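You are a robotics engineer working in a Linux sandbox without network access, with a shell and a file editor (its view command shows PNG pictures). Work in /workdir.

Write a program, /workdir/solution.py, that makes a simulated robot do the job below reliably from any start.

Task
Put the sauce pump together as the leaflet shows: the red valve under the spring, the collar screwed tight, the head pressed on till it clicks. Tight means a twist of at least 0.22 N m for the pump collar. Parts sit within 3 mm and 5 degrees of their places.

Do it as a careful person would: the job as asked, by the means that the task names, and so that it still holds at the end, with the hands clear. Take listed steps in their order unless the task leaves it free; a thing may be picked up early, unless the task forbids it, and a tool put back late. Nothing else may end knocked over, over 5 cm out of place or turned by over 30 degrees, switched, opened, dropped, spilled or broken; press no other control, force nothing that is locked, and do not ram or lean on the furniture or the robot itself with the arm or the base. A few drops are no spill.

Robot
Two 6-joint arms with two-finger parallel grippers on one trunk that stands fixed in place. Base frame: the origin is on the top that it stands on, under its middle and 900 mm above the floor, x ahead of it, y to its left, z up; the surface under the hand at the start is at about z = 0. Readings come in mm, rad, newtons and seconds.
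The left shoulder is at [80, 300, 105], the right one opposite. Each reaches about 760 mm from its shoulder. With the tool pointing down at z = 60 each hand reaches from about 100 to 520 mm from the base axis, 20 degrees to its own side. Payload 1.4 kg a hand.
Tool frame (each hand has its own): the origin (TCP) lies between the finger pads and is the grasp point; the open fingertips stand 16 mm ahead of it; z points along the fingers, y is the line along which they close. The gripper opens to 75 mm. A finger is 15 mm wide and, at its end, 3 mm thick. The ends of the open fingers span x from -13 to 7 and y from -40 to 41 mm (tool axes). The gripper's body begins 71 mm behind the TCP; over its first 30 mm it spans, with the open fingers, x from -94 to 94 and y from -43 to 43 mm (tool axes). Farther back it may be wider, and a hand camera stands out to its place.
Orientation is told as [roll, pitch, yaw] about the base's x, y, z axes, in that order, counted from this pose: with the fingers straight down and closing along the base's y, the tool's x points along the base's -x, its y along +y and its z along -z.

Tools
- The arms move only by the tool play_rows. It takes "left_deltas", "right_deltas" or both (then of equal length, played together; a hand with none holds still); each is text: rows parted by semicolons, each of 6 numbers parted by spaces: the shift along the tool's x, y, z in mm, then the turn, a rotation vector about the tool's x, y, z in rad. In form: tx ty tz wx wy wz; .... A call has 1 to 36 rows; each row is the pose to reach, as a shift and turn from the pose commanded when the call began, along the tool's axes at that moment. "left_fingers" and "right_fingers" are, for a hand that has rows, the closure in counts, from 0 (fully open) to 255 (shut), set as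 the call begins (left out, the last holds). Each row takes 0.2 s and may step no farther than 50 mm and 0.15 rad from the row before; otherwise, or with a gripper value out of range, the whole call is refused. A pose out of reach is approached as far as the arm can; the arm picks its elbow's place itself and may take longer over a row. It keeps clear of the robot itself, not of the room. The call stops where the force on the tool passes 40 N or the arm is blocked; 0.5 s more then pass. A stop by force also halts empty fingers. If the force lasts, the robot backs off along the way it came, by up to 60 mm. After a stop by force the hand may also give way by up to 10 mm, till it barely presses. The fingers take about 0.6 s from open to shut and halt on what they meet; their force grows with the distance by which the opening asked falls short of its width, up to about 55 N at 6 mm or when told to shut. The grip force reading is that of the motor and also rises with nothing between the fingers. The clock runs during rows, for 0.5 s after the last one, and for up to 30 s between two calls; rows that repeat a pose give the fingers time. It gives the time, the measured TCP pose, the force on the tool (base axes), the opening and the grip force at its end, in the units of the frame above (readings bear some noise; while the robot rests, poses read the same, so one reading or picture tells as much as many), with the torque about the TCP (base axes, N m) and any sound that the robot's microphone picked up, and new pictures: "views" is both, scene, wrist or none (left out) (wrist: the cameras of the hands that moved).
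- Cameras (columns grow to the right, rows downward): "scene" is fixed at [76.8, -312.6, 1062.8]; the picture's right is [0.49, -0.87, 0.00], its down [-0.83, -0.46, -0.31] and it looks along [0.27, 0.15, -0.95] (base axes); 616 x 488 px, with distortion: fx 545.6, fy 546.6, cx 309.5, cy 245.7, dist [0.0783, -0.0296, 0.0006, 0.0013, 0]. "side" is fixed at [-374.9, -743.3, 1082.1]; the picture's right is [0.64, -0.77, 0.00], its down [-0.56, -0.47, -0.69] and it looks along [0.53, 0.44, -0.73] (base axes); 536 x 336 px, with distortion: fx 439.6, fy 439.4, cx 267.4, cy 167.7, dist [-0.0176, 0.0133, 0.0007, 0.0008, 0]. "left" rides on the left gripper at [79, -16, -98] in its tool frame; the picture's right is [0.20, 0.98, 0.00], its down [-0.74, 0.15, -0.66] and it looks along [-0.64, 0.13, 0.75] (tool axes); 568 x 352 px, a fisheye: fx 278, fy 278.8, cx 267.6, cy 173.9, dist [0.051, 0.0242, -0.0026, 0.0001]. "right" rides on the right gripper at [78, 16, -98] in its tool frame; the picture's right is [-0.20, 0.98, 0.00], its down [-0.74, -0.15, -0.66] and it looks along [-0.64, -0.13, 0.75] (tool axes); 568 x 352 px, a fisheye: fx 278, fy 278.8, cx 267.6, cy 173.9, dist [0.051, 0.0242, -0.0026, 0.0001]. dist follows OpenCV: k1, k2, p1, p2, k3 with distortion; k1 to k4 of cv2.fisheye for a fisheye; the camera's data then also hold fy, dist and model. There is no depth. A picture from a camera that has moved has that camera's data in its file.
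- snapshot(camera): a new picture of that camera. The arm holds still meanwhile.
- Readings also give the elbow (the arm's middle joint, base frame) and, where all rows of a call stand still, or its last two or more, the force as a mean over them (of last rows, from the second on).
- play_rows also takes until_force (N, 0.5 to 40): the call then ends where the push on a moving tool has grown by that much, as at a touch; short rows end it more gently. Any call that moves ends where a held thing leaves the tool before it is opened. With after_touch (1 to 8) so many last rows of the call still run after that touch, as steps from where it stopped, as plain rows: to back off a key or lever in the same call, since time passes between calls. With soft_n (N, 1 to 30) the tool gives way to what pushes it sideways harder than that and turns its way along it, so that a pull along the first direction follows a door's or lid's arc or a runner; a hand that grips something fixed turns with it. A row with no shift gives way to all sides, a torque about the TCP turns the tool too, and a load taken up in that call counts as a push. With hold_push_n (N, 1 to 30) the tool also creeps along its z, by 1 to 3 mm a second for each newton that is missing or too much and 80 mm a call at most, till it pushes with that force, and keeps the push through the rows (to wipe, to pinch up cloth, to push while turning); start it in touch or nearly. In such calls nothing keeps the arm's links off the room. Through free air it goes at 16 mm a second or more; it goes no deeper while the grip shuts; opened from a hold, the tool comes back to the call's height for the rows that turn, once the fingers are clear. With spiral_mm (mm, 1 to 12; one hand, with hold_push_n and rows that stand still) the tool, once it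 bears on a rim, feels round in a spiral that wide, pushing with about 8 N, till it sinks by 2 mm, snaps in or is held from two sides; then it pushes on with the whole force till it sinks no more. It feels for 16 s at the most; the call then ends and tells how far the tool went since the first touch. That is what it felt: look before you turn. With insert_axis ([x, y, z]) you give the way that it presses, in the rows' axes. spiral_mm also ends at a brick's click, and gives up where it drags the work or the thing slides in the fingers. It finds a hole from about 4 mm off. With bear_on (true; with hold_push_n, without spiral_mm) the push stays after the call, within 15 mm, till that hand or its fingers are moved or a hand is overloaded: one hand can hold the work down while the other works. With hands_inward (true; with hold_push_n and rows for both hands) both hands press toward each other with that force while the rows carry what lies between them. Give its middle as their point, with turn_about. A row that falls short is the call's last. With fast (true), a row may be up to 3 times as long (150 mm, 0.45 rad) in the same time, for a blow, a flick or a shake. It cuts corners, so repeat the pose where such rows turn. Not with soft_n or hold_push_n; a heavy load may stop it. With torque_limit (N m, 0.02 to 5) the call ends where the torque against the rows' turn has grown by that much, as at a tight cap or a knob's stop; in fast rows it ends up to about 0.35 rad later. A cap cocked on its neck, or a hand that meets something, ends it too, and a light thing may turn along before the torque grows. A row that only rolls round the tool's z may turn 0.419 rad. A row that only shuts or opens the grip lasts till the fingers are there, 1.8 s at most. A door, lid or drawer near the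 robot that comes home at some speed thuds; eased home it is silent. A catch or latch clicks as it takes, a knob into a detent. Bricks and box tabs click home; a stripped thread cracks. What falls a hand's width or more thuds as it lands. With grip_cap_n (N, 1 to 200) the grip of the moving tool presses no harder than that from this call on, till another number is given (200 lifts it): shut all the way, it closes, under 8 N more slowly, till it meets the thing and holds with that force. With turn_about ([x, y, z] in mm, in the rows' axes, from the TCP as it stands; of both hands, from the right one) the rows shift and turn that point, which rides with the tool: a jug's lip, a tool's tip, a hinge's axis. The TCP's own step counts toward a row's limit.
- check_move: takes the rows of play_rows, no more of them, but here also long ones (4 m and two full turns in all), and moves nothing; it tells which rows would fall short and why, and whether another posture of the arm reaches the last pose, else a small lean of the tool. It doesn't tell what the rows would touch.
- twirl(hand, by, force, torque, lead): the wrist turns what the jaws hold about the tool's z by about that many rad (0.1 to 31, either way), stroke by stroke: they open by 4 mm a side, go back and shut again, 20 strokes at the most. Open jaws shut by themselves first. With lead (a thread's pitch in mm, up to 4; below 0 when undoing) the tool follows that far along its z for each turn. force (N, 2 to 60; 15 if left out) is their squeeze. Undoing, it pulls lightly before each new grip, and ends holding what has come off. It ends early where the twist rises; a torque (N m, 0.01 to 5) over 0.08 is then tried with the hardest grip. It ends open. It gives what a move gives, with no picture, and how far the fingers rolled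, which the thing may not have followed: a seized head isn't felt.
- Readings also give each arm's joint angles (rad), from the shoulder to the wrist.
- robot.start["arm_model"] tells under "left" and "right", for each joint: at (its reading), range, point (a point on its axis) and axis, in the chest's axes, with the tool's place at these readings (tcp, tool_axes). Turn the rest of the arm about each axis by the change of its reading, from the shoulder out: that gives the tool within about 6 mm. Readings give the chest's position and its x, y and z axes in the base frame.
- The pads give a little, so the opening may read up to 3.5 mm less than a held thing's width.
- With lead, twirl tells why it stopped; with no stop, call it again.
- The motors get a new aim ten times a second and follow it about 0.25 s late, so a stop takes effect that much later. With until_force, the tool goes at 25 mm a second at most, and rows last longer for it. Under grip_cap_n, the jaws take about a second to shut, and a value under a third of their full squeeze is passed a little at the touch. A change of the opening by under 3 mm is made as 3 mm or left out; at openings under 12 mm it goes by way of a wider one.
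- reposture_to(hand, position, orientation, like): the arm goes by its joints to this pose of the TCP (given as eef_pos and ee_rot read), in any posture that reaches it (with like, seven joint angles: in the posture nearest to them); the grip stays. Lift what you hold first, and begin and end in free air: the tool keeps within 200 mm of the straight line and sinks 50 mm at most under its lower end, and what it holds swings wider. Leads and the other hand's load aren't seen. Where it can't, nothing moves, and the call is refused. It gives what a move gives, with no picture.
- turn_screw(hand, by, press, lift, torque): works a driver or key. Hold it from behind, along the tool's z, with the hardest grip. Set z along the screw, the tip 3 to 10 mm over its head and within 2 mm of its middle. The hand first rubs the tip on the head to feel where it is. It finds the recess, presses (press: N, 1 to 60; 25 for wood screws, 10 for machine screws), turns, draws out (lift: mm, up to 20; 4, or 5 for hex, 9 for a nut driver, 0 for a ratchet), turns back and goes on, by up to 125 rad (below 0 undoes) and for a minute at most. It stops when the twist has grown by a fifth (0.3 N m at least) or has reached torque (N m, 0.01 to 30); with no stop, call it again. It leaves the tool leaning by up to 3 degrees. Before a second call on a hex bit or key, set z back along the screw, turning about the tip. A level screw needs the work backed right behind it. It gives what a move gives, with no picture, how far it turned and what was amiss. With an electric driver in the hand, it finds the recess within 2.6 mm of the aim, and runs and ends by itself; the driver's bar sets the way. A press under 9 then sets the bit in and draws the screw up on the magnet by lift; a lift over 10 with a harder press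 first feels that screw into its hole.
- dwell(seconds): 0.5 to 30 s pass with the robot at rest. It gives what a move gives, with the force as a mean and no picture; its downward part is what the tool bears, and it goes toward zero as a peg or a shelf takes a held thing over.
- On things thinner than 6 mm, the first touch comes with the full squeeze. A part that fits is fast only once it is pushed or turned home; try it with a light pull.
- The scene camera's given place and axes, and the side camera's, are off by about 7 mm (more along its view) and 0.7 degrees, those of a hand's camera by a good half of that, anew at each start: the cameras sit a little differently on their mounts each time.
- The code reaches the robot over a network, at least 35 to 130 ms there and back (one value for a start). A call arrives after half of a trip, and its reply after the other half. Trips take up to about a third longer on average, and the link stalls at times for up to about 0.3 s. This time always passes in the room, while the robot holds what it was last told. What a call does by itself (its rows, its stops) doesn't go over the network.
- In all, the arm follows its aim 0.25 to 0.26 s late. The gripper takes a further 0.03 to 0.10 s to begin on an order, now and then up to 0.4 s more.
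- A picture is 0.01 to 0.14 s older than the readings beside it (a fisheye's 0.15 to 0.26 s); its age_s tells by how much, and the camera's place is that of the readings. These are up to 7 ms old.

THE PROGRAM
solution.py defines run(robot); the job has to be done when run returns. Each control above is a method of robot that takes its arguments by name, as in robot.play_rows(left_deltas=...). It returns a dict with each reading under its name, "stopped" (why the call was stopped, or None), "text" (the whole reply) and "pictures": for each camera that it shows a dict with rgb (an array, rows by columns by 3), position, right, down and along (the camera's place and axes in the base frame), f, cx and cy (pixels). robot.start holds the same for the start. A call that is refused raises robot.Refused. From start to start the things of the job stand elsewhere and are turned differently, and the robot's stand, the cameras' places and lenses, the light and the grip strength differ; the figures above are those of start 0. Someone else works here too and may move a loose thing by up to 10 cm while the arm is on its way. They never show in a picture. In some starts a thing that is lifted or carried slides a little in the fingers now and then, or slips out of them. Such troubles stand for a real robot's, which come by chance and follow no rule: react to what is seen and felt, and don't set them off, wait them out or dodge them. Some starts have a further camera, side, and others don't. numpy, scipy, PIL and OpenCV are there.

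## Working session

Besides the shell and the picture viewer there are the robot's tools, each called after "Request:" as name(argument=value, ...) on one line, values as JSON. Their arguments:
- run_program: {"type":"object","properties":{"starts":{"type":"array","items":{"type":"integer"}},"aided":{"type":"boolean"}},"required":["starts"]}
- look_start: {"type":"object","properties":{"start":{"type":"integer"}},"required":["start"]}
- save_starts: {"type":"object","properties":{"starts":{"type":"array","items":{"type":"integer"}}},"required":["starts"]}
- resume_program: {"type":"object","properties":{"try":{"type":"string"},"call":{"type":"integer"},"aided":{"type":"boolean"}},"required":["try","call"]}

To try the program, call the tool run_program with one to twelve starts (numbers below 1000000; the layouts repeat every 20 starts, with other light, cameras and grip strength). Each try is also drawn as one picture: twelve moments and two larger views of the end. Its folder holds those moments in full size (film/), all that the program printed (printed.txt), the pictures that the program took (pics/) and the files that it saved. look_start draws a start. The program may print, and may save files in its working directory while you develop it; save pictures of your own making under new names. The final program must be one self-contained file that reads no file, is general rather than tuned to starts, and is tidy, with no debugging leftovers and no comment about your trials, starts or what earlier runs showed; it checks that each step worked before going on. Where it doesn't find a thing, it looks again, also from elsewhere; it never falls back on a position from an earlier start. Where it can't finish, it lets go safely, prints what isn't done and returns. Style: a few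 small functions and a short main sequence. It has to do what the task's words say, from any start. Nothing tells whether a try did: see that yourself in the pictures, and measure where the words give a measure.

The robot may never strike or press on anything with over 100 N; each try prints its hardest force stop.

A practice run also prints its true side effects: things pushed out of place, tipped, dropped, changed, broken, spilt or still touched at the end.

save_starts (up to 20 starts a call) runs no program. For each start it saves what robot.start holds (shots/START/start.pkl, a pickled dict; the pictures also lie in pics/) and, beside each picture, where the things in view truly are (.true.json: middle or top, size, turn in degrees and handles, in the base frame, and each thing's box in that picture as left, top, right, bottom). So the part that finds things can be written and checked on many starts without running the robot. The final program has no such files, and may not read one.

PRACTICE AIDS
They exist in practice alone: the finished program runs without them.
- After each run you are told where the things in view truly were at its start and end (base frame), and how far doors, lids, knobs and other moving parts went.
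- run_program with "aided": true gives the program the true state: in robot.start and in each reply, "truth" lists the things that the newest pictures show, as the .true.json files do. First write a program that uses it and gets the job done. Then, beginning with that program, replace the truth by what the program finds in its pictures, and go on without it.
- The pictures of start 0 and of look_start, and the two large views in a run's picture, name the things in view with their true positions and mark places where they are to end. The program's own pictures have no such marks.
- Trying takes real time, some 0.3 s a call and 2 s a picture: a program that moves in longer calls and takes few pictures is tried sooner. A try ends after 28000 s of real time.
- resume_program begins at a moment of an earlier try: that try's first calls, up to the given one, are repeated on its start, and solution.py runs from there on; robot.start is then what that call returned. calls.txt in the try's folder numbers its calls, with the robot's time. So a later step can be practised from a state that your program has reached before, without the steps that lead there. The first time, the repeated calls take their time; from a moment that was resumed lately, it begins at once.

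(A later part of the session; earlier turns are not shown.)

Request:
run_program(starts=[20,21,22,23,24,25,26,27,28,29], aided=true)

```text
start 20: the program ran to its end; ended at 171 s after 70 calls; force stops 0; side effects: none; picture: runs/025_start20/film.png
truly, at the start (base frame, mm): sauce crock middle [231.0, -177.0, 62.0], turned 142.0 degrees; crock lid middle [196.0, 52.0, 25.0], turned -110.0 degrees; pump barrel middle [390.0, -32.0, 60.0], turned -131.0 degrees; foot valve middle [451.0, 67.0, 8.0], turned -56.0 degrees; return spring middle [399.0, -411.0, 35.0], turned 125.0 degrees; pump plunger middle [360.0, -295.0, 60.0], turned -90.0 degrees; portion ring middle [378.0, -461.0, 18.0], turned -32.0 degrees; portion ring middle [328.0, -412.0, 18.0], turned -130.0 degrees; pump collar middle [408.0, -189.0, 25.0], turned 128.0 degrees; pump head middle [181.0, -395.0, 24.0], turned -146.0 degrees; cup of grounds middle [320.0, 330.0, 33.0], turned -90.0 degrees; roasted bean jar middle [360.0, 200.0, 50.0], turned -90.0 degrees; print key middle [543.0, -310.0, 79.0], slid to -0.0 (shut 0.0, open 3.0); label printer middle [560.0, -270.0, 51.0], turned -90.0 degrees; pump drying board middle [285.0, -170.0, 14.0], turned -90.0 degrees; label printer cover middle [611.0, -270.0, 91.0], turned to -0.0 degrees (shut 0.0, open 95.0)
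truly, at the end (base frame, mm): sauce crock middle [231.0, -177.0, 62.0], turned 142.0 degrees; crock lid middle [196.0, 52.0, 25.0], turned -110.0 degrees; pump barrel middle [390.0, -32.0, 60.0], turned -131.0 degrees; foot valve middle [451.0, 67.0, 8.0], turned -56.0 degrees; return spring middle [399.0, -411.0, 35.0], turned 125.0 degrees; pump plunger middle [360.0, -295.0, 60.0], turned -90.0 degrees; portion ring middle [378.0, -461.0, 18.0], turned -32.0 degrees; portion ring middle [328.0, -412.0, 18.0], turned -130.0 degrees; pump collar middle [408.0, -189.0, 25.0], turned 128.0 degrees; pump head middle [181.0, -395.0, 24.0], turned -146.0 degrees; teal t-shirt middle [48.0, 584.0, 32.0], its own corners (two of the hem, then the upper outer ends) [[-31.0, 579.0, 1.0], [41.0, 589.0, 1.0], [98.0, 486.0, 1.0], [-7.0, 661.0, 1.0]], the middle of its top edge [132.0, 562.0, 5.0], 20% lying open; bench brush middle [200.0, 520.0, 7.0], turned -82.0 degrees; sample pouch middle [270.0, -680.0, 6.0]; probe thermometer middle [199.0, 293.0, 9.0], turned -100.0 degrees; new lot bean jar middle [370.0, 580.0, 50.0], turned -90.0 degrees; sample pouch middle [270.0, -795.0, 6.0]
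truly, parts that move: print key slides from 0 (shut) to 3 (open) mm: -0 at the start, -0 to -0 on the way, -0 at the end; label printer cover turns from 0 (shut) to 95 (open) degrees: -0 at the start, -0 to -0 on the way, -0 at the end; grinder crank turns from 0 (shut) to 360 (open) degrees: -0 at the start, -0 to -0 on the way, -0 at the end; sealer jaw turns from -24 (shut) to 0 (open) degrees: -24 at the start, -24 to -24 on the way, -24 at the end
head the right arm has no free way

start 21: the program ran to its end; ended at 159 s after 71 calls; force stops 0; side effects: none; picture: runs/025_start21/film.png
truly, at the start (base frame, mm): sauce crock middle [310.0, -70.0, 62.0], turned -90.0 degrees; crock lid middle [277.0, 113.0, 25.0], turned -86.0 degrees; pump barrel middle [453.0, 190.0, 60.0], turned 104.0 degrees; foot valve middle [323.0, 203.0, 20.0], turned 2.0 degrees; return spring middle [409.0, -47.0, 35.0], turned 174.0 degrees; pump plunger middle [410.0, -195.0, 60.0], turned -90.0 degrees; portion ring middle [213.0, -163.0, 18.0], turned 48.0 degrees; portion ring middle [327.0, -393.0, 12.0], turned -178.0 degrees; pump collar middle [295.0, -227.0, 25.0], turned 14.0 degrees; pump head middle [445.0, -368.0, 24.0], turned 44.0 degrees; roasted bean jar middle [410.0, 300.0, 50.0], turned -90.0 degrees; cup of grounds middle [370.0, 430.0, 33.0], turned -90.0 degrees; print key middle [593.0, -210.0, 79.0], slid to -0.0 (shut 0.0, open 3.0); probe thermometer middle [249.0, 393.0, 9.0], turned -100.0 degrees; sauce pump leaflet middle [603.0, 157.0, 133.0], turned -87.0 degrees; pump drying board middle [335.0, -70.0, 14.0], turned -90.0 degrees
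truly, at the end (base frame, mm): sauce crock middle [310.0, -70.0, 62.0], turned -90.0 degrees; crock lid middle [277.0, 113.0, 25.0], turned -86.0 degrees; pump barrel middle [453.0, 190.0, 60.0], turned 104.0 degrees; foot valve middle [323.0, 203.0, 20.0], turned 2.0 degrees; return spring middle [409.0, -47.0, 35.0], turned 174.0 degrees; pump plunger middle [410.0, -195.0, 60.0], turned -90.0 degrees; portion ring middle [213.0, -163.0, 18.0], turned 48.0 degrees; portion ring middle [327.0, -393.0, 12.0], turned -178.0 degrees; pump collar middle [295.0, -227.0, 25.0], turned 14.0 degrees; pump head middle [445.0, -368.0, 24.0], turned 44.0 degrees; teal t-shirt middle [98.0, 684.0, 32.0], its own corners (two of the hem, then the upper outer ends) [[19.0, 679.0, 1.0], [91.0, 689.0, 1.0], [148.0, 586.0, 1.0], [43.0, 761.0, 1.0]], the middle of its top edge [182.0, 662.0, 5.0], 20% lying open; bench brush middle [250.0, 620.0, 7.0], turned -82.0 degrees; probe thermometer middle [249.0, 393.0, 9.0], turned -100.0 degrees; sample pouch middle [320.0, -580.0, 6.0]; sample pouch middle [320.0, -695.0, 6.0]; cup of grounds middle [370.0, 430.0, 33.0], turned -90.0 degrees
truly, parts that move: print key slides from 0 (shut) to 3 (open) mm: -0 at the start, -0 to -0 on the way, -0 at the end; label printer cover turns from 0 (shut) to 95 (open) degrees: -0 at the start, -0 to -0 on the way, -0 at the end; sealer jaw turns from -24 (shut) to 0 (open) degrees: -24 at the start, -24 to -24 on the way, -24 at the end; grinder crank turns from 0 (shut) to 360 (open) degrees: -0 at the start, -0 to -0 on the way, -0 at the end
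first ring the right arm has no free way

start 22: the program ran to its end; ended at 173 s after 77 calls; force stops 0; side effects: none; picture: runs/025_start22/film.png
truly, at the start (base frame, mm): sauce crock middle [236.0, 4.0, 62.0], turned -17.0 degrees; crock lid middle [217.0, 285.0, 25.0], turned -119.0 degrees; pump barrel middle [343.0, 290.0, 60.0], turned 28.0 degrees; foot valve middle [413.0, 249.0, 20.0], turned 77.0 degrees; return spring middle [433.0, -102.0, 35.0], turned -26.0 degrees; pump plunger middle [387.0, -110.0, 60.0], turned -90.0 degrees; portion ring middle [344.0, -66.0, 18.0], turned 148.0 degrees; portion ring middle [456.0, 117.0, 12.0], turned -89.0 degrees; pump collar middle [223.0, -131.0, 25.0], turned 99.0 degrees; pump head middle [415.0, -4.0, 24.0], turned -142.0 degrees; roasted bean jar middle [410.0, 400.0, 50.0], turned -90.0 degrees; sauce pump leaflet middle [605.0, 282.0, 133.0], turned -87.0 degrees; sample pouch middle [320.0, -480.0, 6.0]; cup of grounds middle [370.0, 530.0, 33.0], turned -90.0 degrees; sealer jaw middle [640.0, -401.0, 160.0], turned to -24.0 degrees (shut -24.0, open 0.0); print key middle [593.0, -110.0, 79.0], slid to -0.0 (shut 0.0, open 3.0)
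truly, at the end (base frame, mm): sauce crock middle [236.0, 4.0, 62.0], turned -17.0 degrees; crock lid middle [217.0, 285.0, 25.0], turned -119.0 degrees; pump barrel middle [343.0, 290.0, 60.0], turned 28.0 degrees; foot valve middle [413.0, 249.0, 20.0], turned 77.0 degrees; return spring middle [433.0, -102.0, 35.0], turned -26.0 degrees; pump plunger middle [387.0, -110.0, 60.0], turned -90.0 degrees; portion ring middle [344.0, -66.0, 18.0], turned 148.0 degrees; portion ring middle [456.0, 117.0, 12.0], turned -89.0 degrees; pump collar middle [223.0, -131.0, 25.0], turned 99.0 degrees; pump head middle [415.0, -4.0, 24.0], turned -142.0 degrees; teal t-shirt middle [98.0, 784.0, 32.0], its own corners (two of the hem, then the upper outer ends) [[19.0, 779.0, 1.0], [91.0, 789.0, 1.0], [148.0, 686.0, 1.0], [43.0, 861.0, 1.0]], the middle of its top edge [182.0, 762.0, 5.0], 20% lying open; probe thermometer middle [249.0, 493.0, 9.0], turned -100.0 degrees; bench brush middle [250.0, 720.0, 7.0], turned -82.0 degrees; sample pouch middle [320.0, -595.0, 6.0]; sample pouch middle [320.0, -480.0, 6.0]; cup of grounds middle [370.0, 530.0, 33.0], turned -90.0 degrees
truly, parts that move: sealer jaw turns from -24 (shut) to 0 (open) degrees: -24 at the start, -24 to -24 on the way, -24 at the end; print key slides from 0 (shut) to 3 (open) mm: -0 at the start, -0 to -0 on the way, -0 at the end; label printer cover turns from 0 (shut) to 95 (open) degrees: -0 at the start, -0 to -0 on the way, -0 at the end

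start 23: the program ran to its end; ended at 170 s after 69 calls; force stops 0; side effects: none; picture: runs/025_start23/film.png
truly, at the start (base frame, mm): sauce crock middle [343.0, -122.0, 62.0], turned -19.0 degrees; crock lid middle [272.0, 42.0, 25.0], turned -8.0 degrees; pump barrel middle [311.0, 169.0, 60.0], turned 29.0 degrees; foot valve middle [432.0, 126.0, 20.0], turned -26.0 degrees; return spring middle [490.0, -329.0, 9.0], turned -91.0 degrees; pump plunger middle [410.0, -245.0, 60.0], turned -90.0 degrees; portion ring middle [214.0, -335.0, 18.0], turned -76.0 degrees; portion ring middle [436.0, -412.0, 18.0], turned 86.0 degrees; pump collar middle [210.0, -222.0, 25.0], turned -177.0 degrees; pump head middle [300.0, -365.0, 24.0], turned -92.0 degrees; roasted bean jar middle [410.0, 250.0, 50.0], turned -90.0 degrees; cup of grounds middle [370.0, 380.0, 33.0], turned -90.0 degrees; print key middle [593.0, -260.0, 79.0], slid to -0.0 (shut 0.0, open 3.0); probe thermometer middle [249.0, 343.0, 9.0], turned -100.0 degrees; pump drying board middle [335.0, -120.0, 14.0], turned -90.0 degrees; label printer middle [610.0, -220.0, 51.0], turned -90.0 degrees
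truly, at the end (base frame, mm): sauce crock middle [343.0, -122.0, 62.0], turned -19.0 degrees; crock lid middle [272.0, 42.0, 25.0], turned -8.0 degrees; pump barrel middle [311.0, 169.0, 60.0], turned 29.0 degrees; foot valve middle [432.0, 126.0, 20.0], turned -26.0 degrees; return spring middle [490.0, -329.0, 9.0], turned -91.0 degrees; pump plunger middle [410.0, -245.0, 60.0], turned -90.0 degrees; portion ring middle [214.0, -335.0, 18.0], turned -76.0 degrees; portion ring middle [436.0, -412.0, 18.0], turned 86.0 degrees; pump collar middle [210.0, -222.0, 25.0], turned -177.0 degrees; pump head middle [300.0, -365.0, 24.0], turned -92.0 degrees; teal t-shirt middle [98.0, 634.0, 32.0], its own corners (two of the hem, then the upper outer ends) [[19.0, 629.0, 1.0], [91.0, 639.0, 1.0], [148.0, 536.0, 1.0], [43.0, 711.0, 1.0]], the middle of its top edge [182.0, 612.0, 5.0], 20% lying open; bench brush middle [250.0, 570.0, 7.0], turned -82.0 degrees; probe thermometer middle [249.0, 343.0, 9.0], turned -100.0 degrees; sample pouch middle [320.0, -630.0, 6.0]; cup of grounds middle [370.0, 380.0, 33.0], turned -90.0 degrees; sample pouch middle [320.0, -745.0, 6.0]
truly, parts that move: print key slides from 0 (shut) to 3 (open) mm: -0 at the start, -0 to -0 on the way, -0 at the end; label printer cover turns from 0 (shut) to 95 (open) degrees: -0 at the start, -0 to -0 on the way, -0 at the end; grinder crank turns from 0 (shut) to 360 (open) degrees: -0 at the start, -0 to -0 on the way, -0 at the end
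first ring the right arm has no free way

start 24: the program ran to its end; ended at 182 s after 75 calls; force stops 0; side effects: none; picture: runs/025_start24/film.png
truly, at the start (base frame, mm): sauce crock middle [274.0, -208.0, 62.0], turned -117.0 degrees; crock lid middle [236.0, 59.0, 25.0], turned 16.0 degrees; pump barrel middle [499.0, 118.0, 33.0], turned -104.0 degrees; foot valve middle [345.0, -25.0, 20.0], turned 112.0 degrees; return spring middle [432.0, -296.0, 35.0], turned 152.0 degrees; pump plunger middle [405.0, -256.0, 60.0], turned -89.0 degrees; portion ring middle [394.0, -433.0, 18.0], turned 128.0 degrees; portion ring middle [418.0, -217.0, 18.0], turned -79.0 degrees; pump collar middle [424.0, -71.0, 25.0], turned 60.0 degrees; pump head middle [283.0, -368.0, 24.0], turned -173.0 degrees; roasted bean jar middle [410.0, 250.0, 50.0], turned -90.0 degrees; cup of grounds middle [370.0, 380.0, 33.0], turned -90.0 degrees; print key middle [593.0, -260.0, 79.0], slid to -0.0 (shut 0.0, open 3.0); probe thermometer middle [249.0, 343.0, 9.0], turned -100.0 degrees; pump drying board middle [328.0, -132.0, 14.0], turned -89.0 degrees; label printer middle [610.0, -220.0, 51.0], turned -90.0 degrees
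truly, at the end (base frame, mm): sauce crock middle [274.0, -208.0, 62.0], turned -117.0 degrees; crock lid middle [236.0, 59.0, 25.0], turned 16.0 degrees; pump barrel middle [499.0, 118.0, 33.0], turned -104.0 degrees; foot valve middle [345.0, -25.0, 20.0], turned 112.0 degrees; return spring middle [432.0, -296.0, 35.0], turned 152.0 degrees; pump plunger middle [405.0, -256.0, 60.0], turned -89.0 degrees; portion ring middle [394.0, -433.0, 18.0], turned 128.0 degrees; portion ring middle [418.0, -217.0, 18.0], turned -79.0 degrees; pump collar middle [424.0, -71.0, 25.0], turned 60.0 degrees; pump head middle [283.0, -368.0, 24.0], turned -173.0 degrees; teal t-shirt middle [98.0, 634.0, 32.0], its own corners (two of the hem, then the upper outer ends) [[19.0, 629.0, 1.0], [91.0, 639.0, 1.0], [148.0, 536.0, 1.0], [43.0, 711.0, 1.0]], the middle of its top edge [182.0, 612.0, 5.0], 20% lying open; bench brush middle [250.0, 570.0, 7.0], turned -82.0 degrees; probe thermometer middle [249.0, 343.0, 9.0], turned -100.0 degrees; sample pouch middle [320.0, -630.0, 6.0]; sample pouch middle [320.0, -745.0, 6.0]; cup of grounds middle [370.0, 380.0, 33.0], turned -90.0 degrees
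truly, parts that move: print key slides from 0 (shut) to 3 (open) mm: -0 at the start, -0 to -0 on the way, -0 at the end; label printer cover turns from 0 (shut) to 95 (open) degrees: -0 at the start, -0 to -0 on the way, -0 at the end; grinder crank turns from 0 (shut) to 360 (open) degrees: -0 at the start, -0 to -0 on the way, -0 at the end; sealer jaw turns from -24 (shut) to 0 (open) degrees: -24 at the start, -24 to -24 on the way, -24 at the end

start 25: the program ran to its end; ended at 163 s after 66 calls; force stops 0; side effects: none; picture: runs/025_start25/film.png
truly, at the start (base frame, mm): sauce crock middle [351.0, -259.0, 62.0], turned 98.0 degrees; crock lid middle [260.0, -6.0, 25.0], turned 177.0 degrees; pump barrel middle [421.0, 13.0, 60.0], turned 70.0 degrees; foot valve middle [404.0, -157.0, 20.0], turned 112.0 degrees; return spring middle [387.0, -417.0, 35.0], turned 109.0 degrees; pump plunger middle [406.0, -350.0, 60.0], turned -92.0 degrees; portion ring middle [202.0, -389.0, 18.0], turned -78.0 degrees; portion ring middle [407.0, -522.0, 18.0], turned 159.0 degrees; pump collar middle [229.0, -332.0, 25.0], turned -103.0 degrees; pump head middle [469.0, -348.0, 22.0], turned -24.0 degrees; roasted bean jar middle [410.0, 150.0, 50.0], turned -90.0 degrees; cup of grounds middle [370.0, 280.0, 33.0], turned -90.0 degrees; probe thermometer middle [249.0, 243.0, 9.0], turned -100.0 degrees; sample pouch middle [320.0, -730.0, 6.0]; grinder crank middle [570.0, 451.0, 159.0], turned to -0.0 degrees (shut 0.0, open 360.0); bench brush middle [250.0, 470.0, 7.0], turned -82.0 degrees
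truly, at the end (base frame, mm): sauce crock middle [351.0, -259.0, 62.0], turned 98.0 degrees; crock lid middle [260.0, -6.0, 25.0], turned 177.0 degrees; pump barrel middle [421.0, 13.0, 60.0], turned 70.0 degrees; foot valve middle [404.0, -157.0, 20.0], turned 112.0 degrees; return spring middle [387.0, -417.0, 35.0], turned 109.0 degrees; pump plunger middle [406.0, -350.0, 60.0], turned -92.0 degrees; portion ring middle [202.0, -389.0, 18.0], turned -78.0 degrees; portion ring middle [407.0, -522.0, 18.0], turned 159.0 degrees; pump collar middle [229.0, -332.0, 25.0], turned -103.0 degrees; pump head middle [469.0, -348.0, 22.0], turned -24.0 degrees; teal t-shirt middle [98.0, 534.0, 32.0], its own corners (two of the hem, then the upper outer ends) [[19.0, 529.0, 1.0], [91.0, 539.0, 1.0], [148.0, 436.0, 1.0], [43.0, 611.0, 1.0]], the middle of its top edge [182.0, 512.0, 5.0], 20% lying open; bench brush middle [250.0, 470.0, 7.0], turned -82.0 degrees; probe thermometer middle [249.0, 243.0, 9.0], turned -100.0 degrees; new lot bean jar middle [420.0, 530.0, 50.0], turned -90.0 degrees; sample pouch middle [320.0, -730.0, 6.0]
truly, parts that move: grinder crank turns from 0 (shut) to 360 (open) degrees: -0 at the start, -0 to -0 on the way, -0 at the end; print key slides from 0 (shut) to 3 (open) mm: -0 at the start, -0 to -0 on the way, -0 at the end; label printer cover turns from 0 (shut) to 95 (open) degrees: -0 at the start, -0 to -0 on the way, -0 at the end
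first ring the right arm has no free way
MOVED sample pouch [320.0, -845.0, 6.0] [320.0, -730.0, 6.0]

start 26: the program ran to its end; ended at 167 s after 70 calls; force stops 0; side effects: none; picture: runs/025_start26/film.png
truly, at the start (base frame, mm): sauce crock middle [395.0, -165.0, 62.0], turned 13.0 degrees; crock lid middle [288.0, -9.0, 25.0], turned 91.0 degrees; pump barrel middle [386.0, -1.0, 60.0], turned -67.0 degrees; foot valve middle [451.0, -43.0, 20.0], turned 90.0 degrees; return spring middle [243.0, -307.0, 35.0], turned 166.0 degrees; pump plunger middle [410.0, -295.0, 60.0], turned -90.0 degrees; portion ring middle [457.0, -352.0, 18.0], turned -88.0 degrees; portion ring middle [235.0, -369.0, 18.0], turned 18.0 degrees; pump collar middle [300.0, -355.0, 25.0], turned 33.0 degrees; pump head middle [305.0, -457.0, 24.0], turned 10.0 degrees; cup of grounds middle [370.0, 330.0, 33.0], turned -90.0 degrees; roasted bean jar middle [410.0, 200.0, 50.0], turned -90.0 degrees; pump drying board middle [335.0, -170.0, 14.0], turned -90.0 degrees; probe thermometer middle [249.0, 293.0, 9.0], turned -100.0 degrees; print key middle [593.0, -310.0, 79.0], slid to -0.0 (shut 0.0, open 3.0); label printer middle [610.0, -270.0, 51.0], turned -90.0 degrees
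truly, at the end (base frame, mm): sauce crock middle [395.0, -165.0, 62.0], turned 13.0 degrees; crock lid middle [273.0, 58.0, 25.0], turned 92.0 degrees; pump barrel middle [386.0, -1.0, 60.0], turned -67.0 degrees; foot valve middle [451.0, -43.0, 20.0], turned 90.0 degrees; return spring middle [243.0, -307.0, 35.0], turned 166.0 degrees; pump plunger middle [410.0, -295.0, 60.0], turned -90.0 degrees; portion ring middle [457.0, -352.0, 18.0], turned -88.0 degrees; portion ring middle [235.0, -369.0, 18.0], turned 18.0 degrees; pump collar middle [300.0, -355.0, 25.0], turned 33.0 degrees; pump head middle [305.0, -457.0, 24.0], turned 10.0 degrees; teal t-shirt middle [98.0, 584.0, 32.0], its own corners (two of the hem, then the upper outer ends) [[19.0, 579.0, 1.0], [91.0, 589.0, 1.0], [148.0, 486.0, 1.0], [43.0, 661.0, 1.0]], the middle of its top edge [182.0, 562.0, 5.0], 20% lying open; bench brush middle [250.0, 520.0, 7.0], turned -82.0 degrees; sample pouch middle [320.0, -680.0, 6.0]; probe thermometer middle [249.0, 293.0, 9.0], turned -100.0 degrees; new lot bean jar middle [420.0, 580.0, 50.0], turned -90.0 degrees; sample pouch middle [320.0, -795.0, 6.0]
truly, parts that move: print key slides from 0 (shut) to 3 (open) mm: -0 at the start, -0 to -0 on the way, -0 at the end; label printer cover turns from 0 (shut) to 95 (open) degrees: -0 at the start, -0 to -0 on the way, -0 at the end; grinder crank turns from 0 (shut) to 360 (open) degrees: -0 at the start, -0 to -0 on the way, -0 at the end
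MOVED crock lid [288.0, -9.0, 25.0] [273.0, 58.0, 25.0]

start 27: the program ran to its end; ended at 179 s after 73 calls; force stops 0; side effects: none; picture: runs/025_start27/film.png
truly, at the start (base frame, mm): sauce crock middle [323.0, 20.0, 62.0], turned -90.0 degrees; crock lid middle [251.0, 263.0, 25.0], turned 145.0 degrees; pump barrel middle [463.0, 196.0, 60.0], turned -16.0 degrees; foot valve middle [334.0, 129.0, 20.0], turned -157.0 degrees; return spring middle [473.0, -107.0, 35.0], turned -180.0 degrees; pump plunger middle [423.0, -105.0, 60.0], turned -90.0 degrees; portion ring middle [426.0, 66.0, 18.0], turned 39.0 degrees; portion ring middle [336.0, -233.0, 18.0], turned 171.0 degrees; pump collar middle [209.0, -90.0, 22.0], turned 98.0 degrees; pump head middle [254.0, -199.0, 24.0], turned -95.0 degrees; roasted bean jar middle [410.0, 400.0, 50.0], turned -90.0 degrees; sauce pump leaflet middle [610.0, 231.0, 133.0], turned -90.0 degrees; sample pouch middle [320.0, -480.0, 6.0]; cup of grounds middle [370.0, 530.0, 33.0], turned -90.0 degrees; sealer jaw middle [640.0, -401.0, 160.0], turned to -24.0 degrees (shut -24.0, open 0.0); print key middle [593.0, -110.0, 79.0], slid to -0.0 (shut 0.0, open 3.0)
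truly, at the end (base frame, mm): sauce crock middle [323.0, 20.0, 62.0], turned -90.0 degrees; crock lid middle [251.0, 263.0, 25.0], turned 145.0 degrees; pump barrel middle [463.0, 196.0, 60.0], turned -16.0 degrees; foot valve middle [334.0, 129.0, 20.0], turned -157.0 degrees; return spring middle [473.0, -107.0, 35.0], turned -180.0 degrees; pump plunger middle [423.0, -105.0, 60.0], turned -90.0 degrees; portion ring middle [426.0, 66.0, 18.0], turned 39.0 degrees; portion ring middle [336.0, -233.0, 18.0], turned 171.0 degrees; pump collar middle [209.0, -90.0, 22.0], turned 98.0 degrees; pump head middle [254.0, -199.0, 24.0], turned -95.0 degrees; probe thermometer middle [249.0, 493.0, 9.0], turned -100.0 degrees; teal t-shirt middle [98.0, 784.0, 32.0], its own corners (two of the hem, then the upper outer ends) [[19.0, 779.0, 1.0], [91.0, 789.0, 1.0], [148.0, 686.0, 1.0], [43.0, 861.0, 1.0]], the middle of its top edge [182.0, 762.0, 5.0], 20% lying open; bench brush middle [250.0, 720.0, 7.0], turned -82.0 degrees; sample pouch middle [320.0, -595.0, 6.0]; cup of grounds middle [370.0, 530.0, 33.0], turned -90.0 degrees; sample pouch middle [320.0, -480.0, 6.0]
truly, parts that move: sealer jaw turns from -24 (shut) to 0 (open) degrees: -24 at the start, -24 to -24 on the way, -24 at the end; print key slides from 0 (shut) to 3 (open) mm: -0 at the start, -0 to -0 on the way, -0 at the end; sealer timer dial turns from 0 (shut) to 100 (open) degrees: 0 at the start, 0 to 0 on the way, 0 at the end; label printer cover turns from 0 (shut) to 95 (open) degrees: -0 at the start, -0 to -0 on the way, -0 at the end; grinder crank turns from 0 (shut) to 360 (open) degrees: -0 at the start, -0 to -0 on the way, -0 at the end

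start 28: the program ran to its end; ended at 155 s after 68 calls; force stops 0; side effects: none; picture: runs/025_start28/film.png
truly, at the start (base frame, mm): sauce crock middle [318.0, -240.0, 62.0], turned 165.0 degrees; crock lid middle [240.0, 18.0, 25.0], turned 147.0 degrees; pump barrel middle [515.0, -235.0, 16.0], turned -111.0 degrees; foot valve middle [382.0, -143.0, 20.0], turned 10.0 degrees; return spring middle [245.0, -358.0, 35.0], turned 2.0 degrees; pump plunger middle [410.0, -345.0, 60.0], turned -90.0 degrees; portion ring middle [419.0, -279.0, 18.0], turned -107.0 degrees; portion ring middle [482.0, -516.0, 12.0], turned -82.0 degrees; pump collar middle [361.0, -490.0, 25.0], turned -154.0 degrees; pump head middle [285.0, -461.0, 24.0], turned -172.0 degrees; roasted bean jar middle [410.0, 150.0, 50.0], turned -90.0 degrees; cup of grounds middle [370.0, 280.0, 33.0], turned -90.0 degrees; probe thermometer middle [249.0, 243.0, 9.0], turned -100.0 degrees; sample pouch middle [320.0, -730.0, 6.0]; grinder crank middle [570.0, 451.0, 159.0], turned to -0.0 degrees (shut 0.0, open 360.0); bench brush middle [250.0, 470.0, 7.0], turned -82.0 degrees
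truly, at the end (base frame, mm): sauce crock middle [318.0, -240.0, 62.0], turned 165.0 degrees; crock lid middle [240.0, 18.0, 25.0], turned 147.0 degrees; pump barrel middle [515.0, -235.0, 16.0], turned -111.0 degrees; foot valve middle [382.0, -143.0, 20.0], turned 10.0 degrees; return spring middle [245.0, -358.0, 35.0], turned 2.0 degrees; pump plunger middle [410.0, -345.0, 60.0], turned -90.0 degrees; portion ring middle [419.0, -279.0, 18.0], turned -107.0 degrees; portion ring middle [482.0, -516.0, 12.0], turned -82.0 degrees; pump collar middle [361.0, -490.0, 25.0], turned -154.0 degrees; pump head middle [285.0, -461.0, 24.0], turned -172.0 degrees; teal t-shirt middle [98.0, 534.0, 32.0], its own corners (two of the hem, then the upper outer ends) [[19.0, 529.0, 1.0], [91.0, 539.0, 1.0], [148.0, 436.0, 1.0], [43.0, 611.0, 1.0]], the middle of its top edge [182.0, 512.0, 5.0], 20% lying open; bench brush middle [250.0, 470.0, 7.0], turned -82.0 degrees; sample pouch middle [320.0, -730.0, 6.0]; probe thermometer middle [249.0, 243.0, 9.0], turned -100.0 degrees; new lot bean jar middle [420.0, 530.0, 50.0], turned -90.0 degrees
truly, parts that move: grinder crank turns from 0 (shut) to 360 (open) degrees: -0 at the start, -0 to -0 on the way, -0 at the end; print key slides from 0 (shut) to 3 (open) mm: -0 at the start, -0 to -0 on the way, -0 at the end; label printer cover turns from 0 (shut) to 95 (open) degrees: -0 at the start, -0 to -0 on the way, -0 at the end

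start 29: the program ran to its end; ended at 165 s after 73 calls; force stops 0; side effects: none; picture: runs/025_start29/film.png
truly, at the start (base frame, mm): sauce crock middle [279.0, -126.0, 62.0], turned 98.0 degrees; crock lid middle [210.0, 187.0, 25.0], turned 94.0 degrees; pump barrel middle [500.0, 1.0, 44.0], turned -59.0 degrees; foot valve middle [459.0, 87.0, 20.0], turned 144.0 degrees; return spring middle [428.0, -90.0, 35.0], turned 1.0 degrees; pump plunger middle [410.0, -190.0, 60.0], turned -90.0 degrees; portion ring middle [394.0, -237.0, 18.0], turned 63.0 degrees; portion ring middle [483.0, -261.0, 12.0], turned 87.0 degrees; pump collar middle [456.0, -342.0, 25.0], turned 58.0 degrees; pump head middle [218.0, -276.0, 24.0], turned -146.0 degrees; roasted bean jar middle [410.0, 300.0, 50.0], turned -90.0 degrees; cup of grounds middle [370.0, 430.0, 33.0], turned -90.0 degrees; print key middle [593.0, -210.0, 79.0], slid to -0.0 (shut 0.0, open 3.0); probe thermometer middle [249.0, 393.0, 9.0], turned -100.0 degrees; sauce pump leaflet middle [615.0, 162.0, 133.0], turned -93.0 degrees; pump drying board middle [335.0, -66.0, 14.0], turned -90.0 degrees
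truly, at the end (base frame, mm): sauce crock middle [279.0, -126.0, 62.0], turned 98.0 degrees; crock lid middle [210.0, 187.0, 25.0], turned 94.0 degrees; pump barrel middle [500.0, 1.0, 44.0], turned -59.0 degrees; foot valve middle [459.0, 87.0, 20.0], turned 144.0 degrees; return spring middle [428.0, -90.0, 35.0], turned 1.0 degrees; pump plunger middle [410.0, -190.0, 60.0], turned -90.0 degrees; portion ring middle [394.0, -237.0, 18.0], turned 63.0 degrees; portion ring middle [483.0, -261.0, 12.0], turned 87.0 degrees; pump collar middle [456.0, -342.0, 25.0], turned 58.0 degrees; pump head middle [218.0, -276.0, 24.0], turned -146.0 degrees; teal t-shirt middle [98.0, 684.0, 32.0], its own corners (two of the hem, then the upper outer ends) [[19.0, 679.0, 1.0], [91.0, 689.0, 1.0], [148.0, 586.0, 1.0], [43.0, 761.0, 1.0]], the middle of its top edge [182.0, 662.0, 5.0], 20% lying open; bench brush middle [250.0, 620.0, 7.0], turned -82.0 degrees; probe thermometer middle [249.0, 393.0, 9.0], turned -100.0 degrees; sample pouch middle [320.0, -580.0, 6.0]; sample pouch middle [320.0, -695.0, 6.0]; cup of grounds middle [370.0, 430.0, 33.0], turned -90.0 degrees
truly, parts that move: print key slides from 0 (shut) to 3 (open) mm: -0 at the start, -0 to -0 on the way, -0 at the end; label printer cover turns from 0 (shut) to 95 (open) degrees: -0 at the start, -0 to -0 on the way, -0 at the end; grinder crank turns from 0 (shut) to 360 (open) degrees: -0 at the start, -0 to -0 on the way, -0 at the end; sealer jaw turns from -24 (shut) to 0 (open) degrees: -24 at the start, -24 to -24 on the way, -24 at the end
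```

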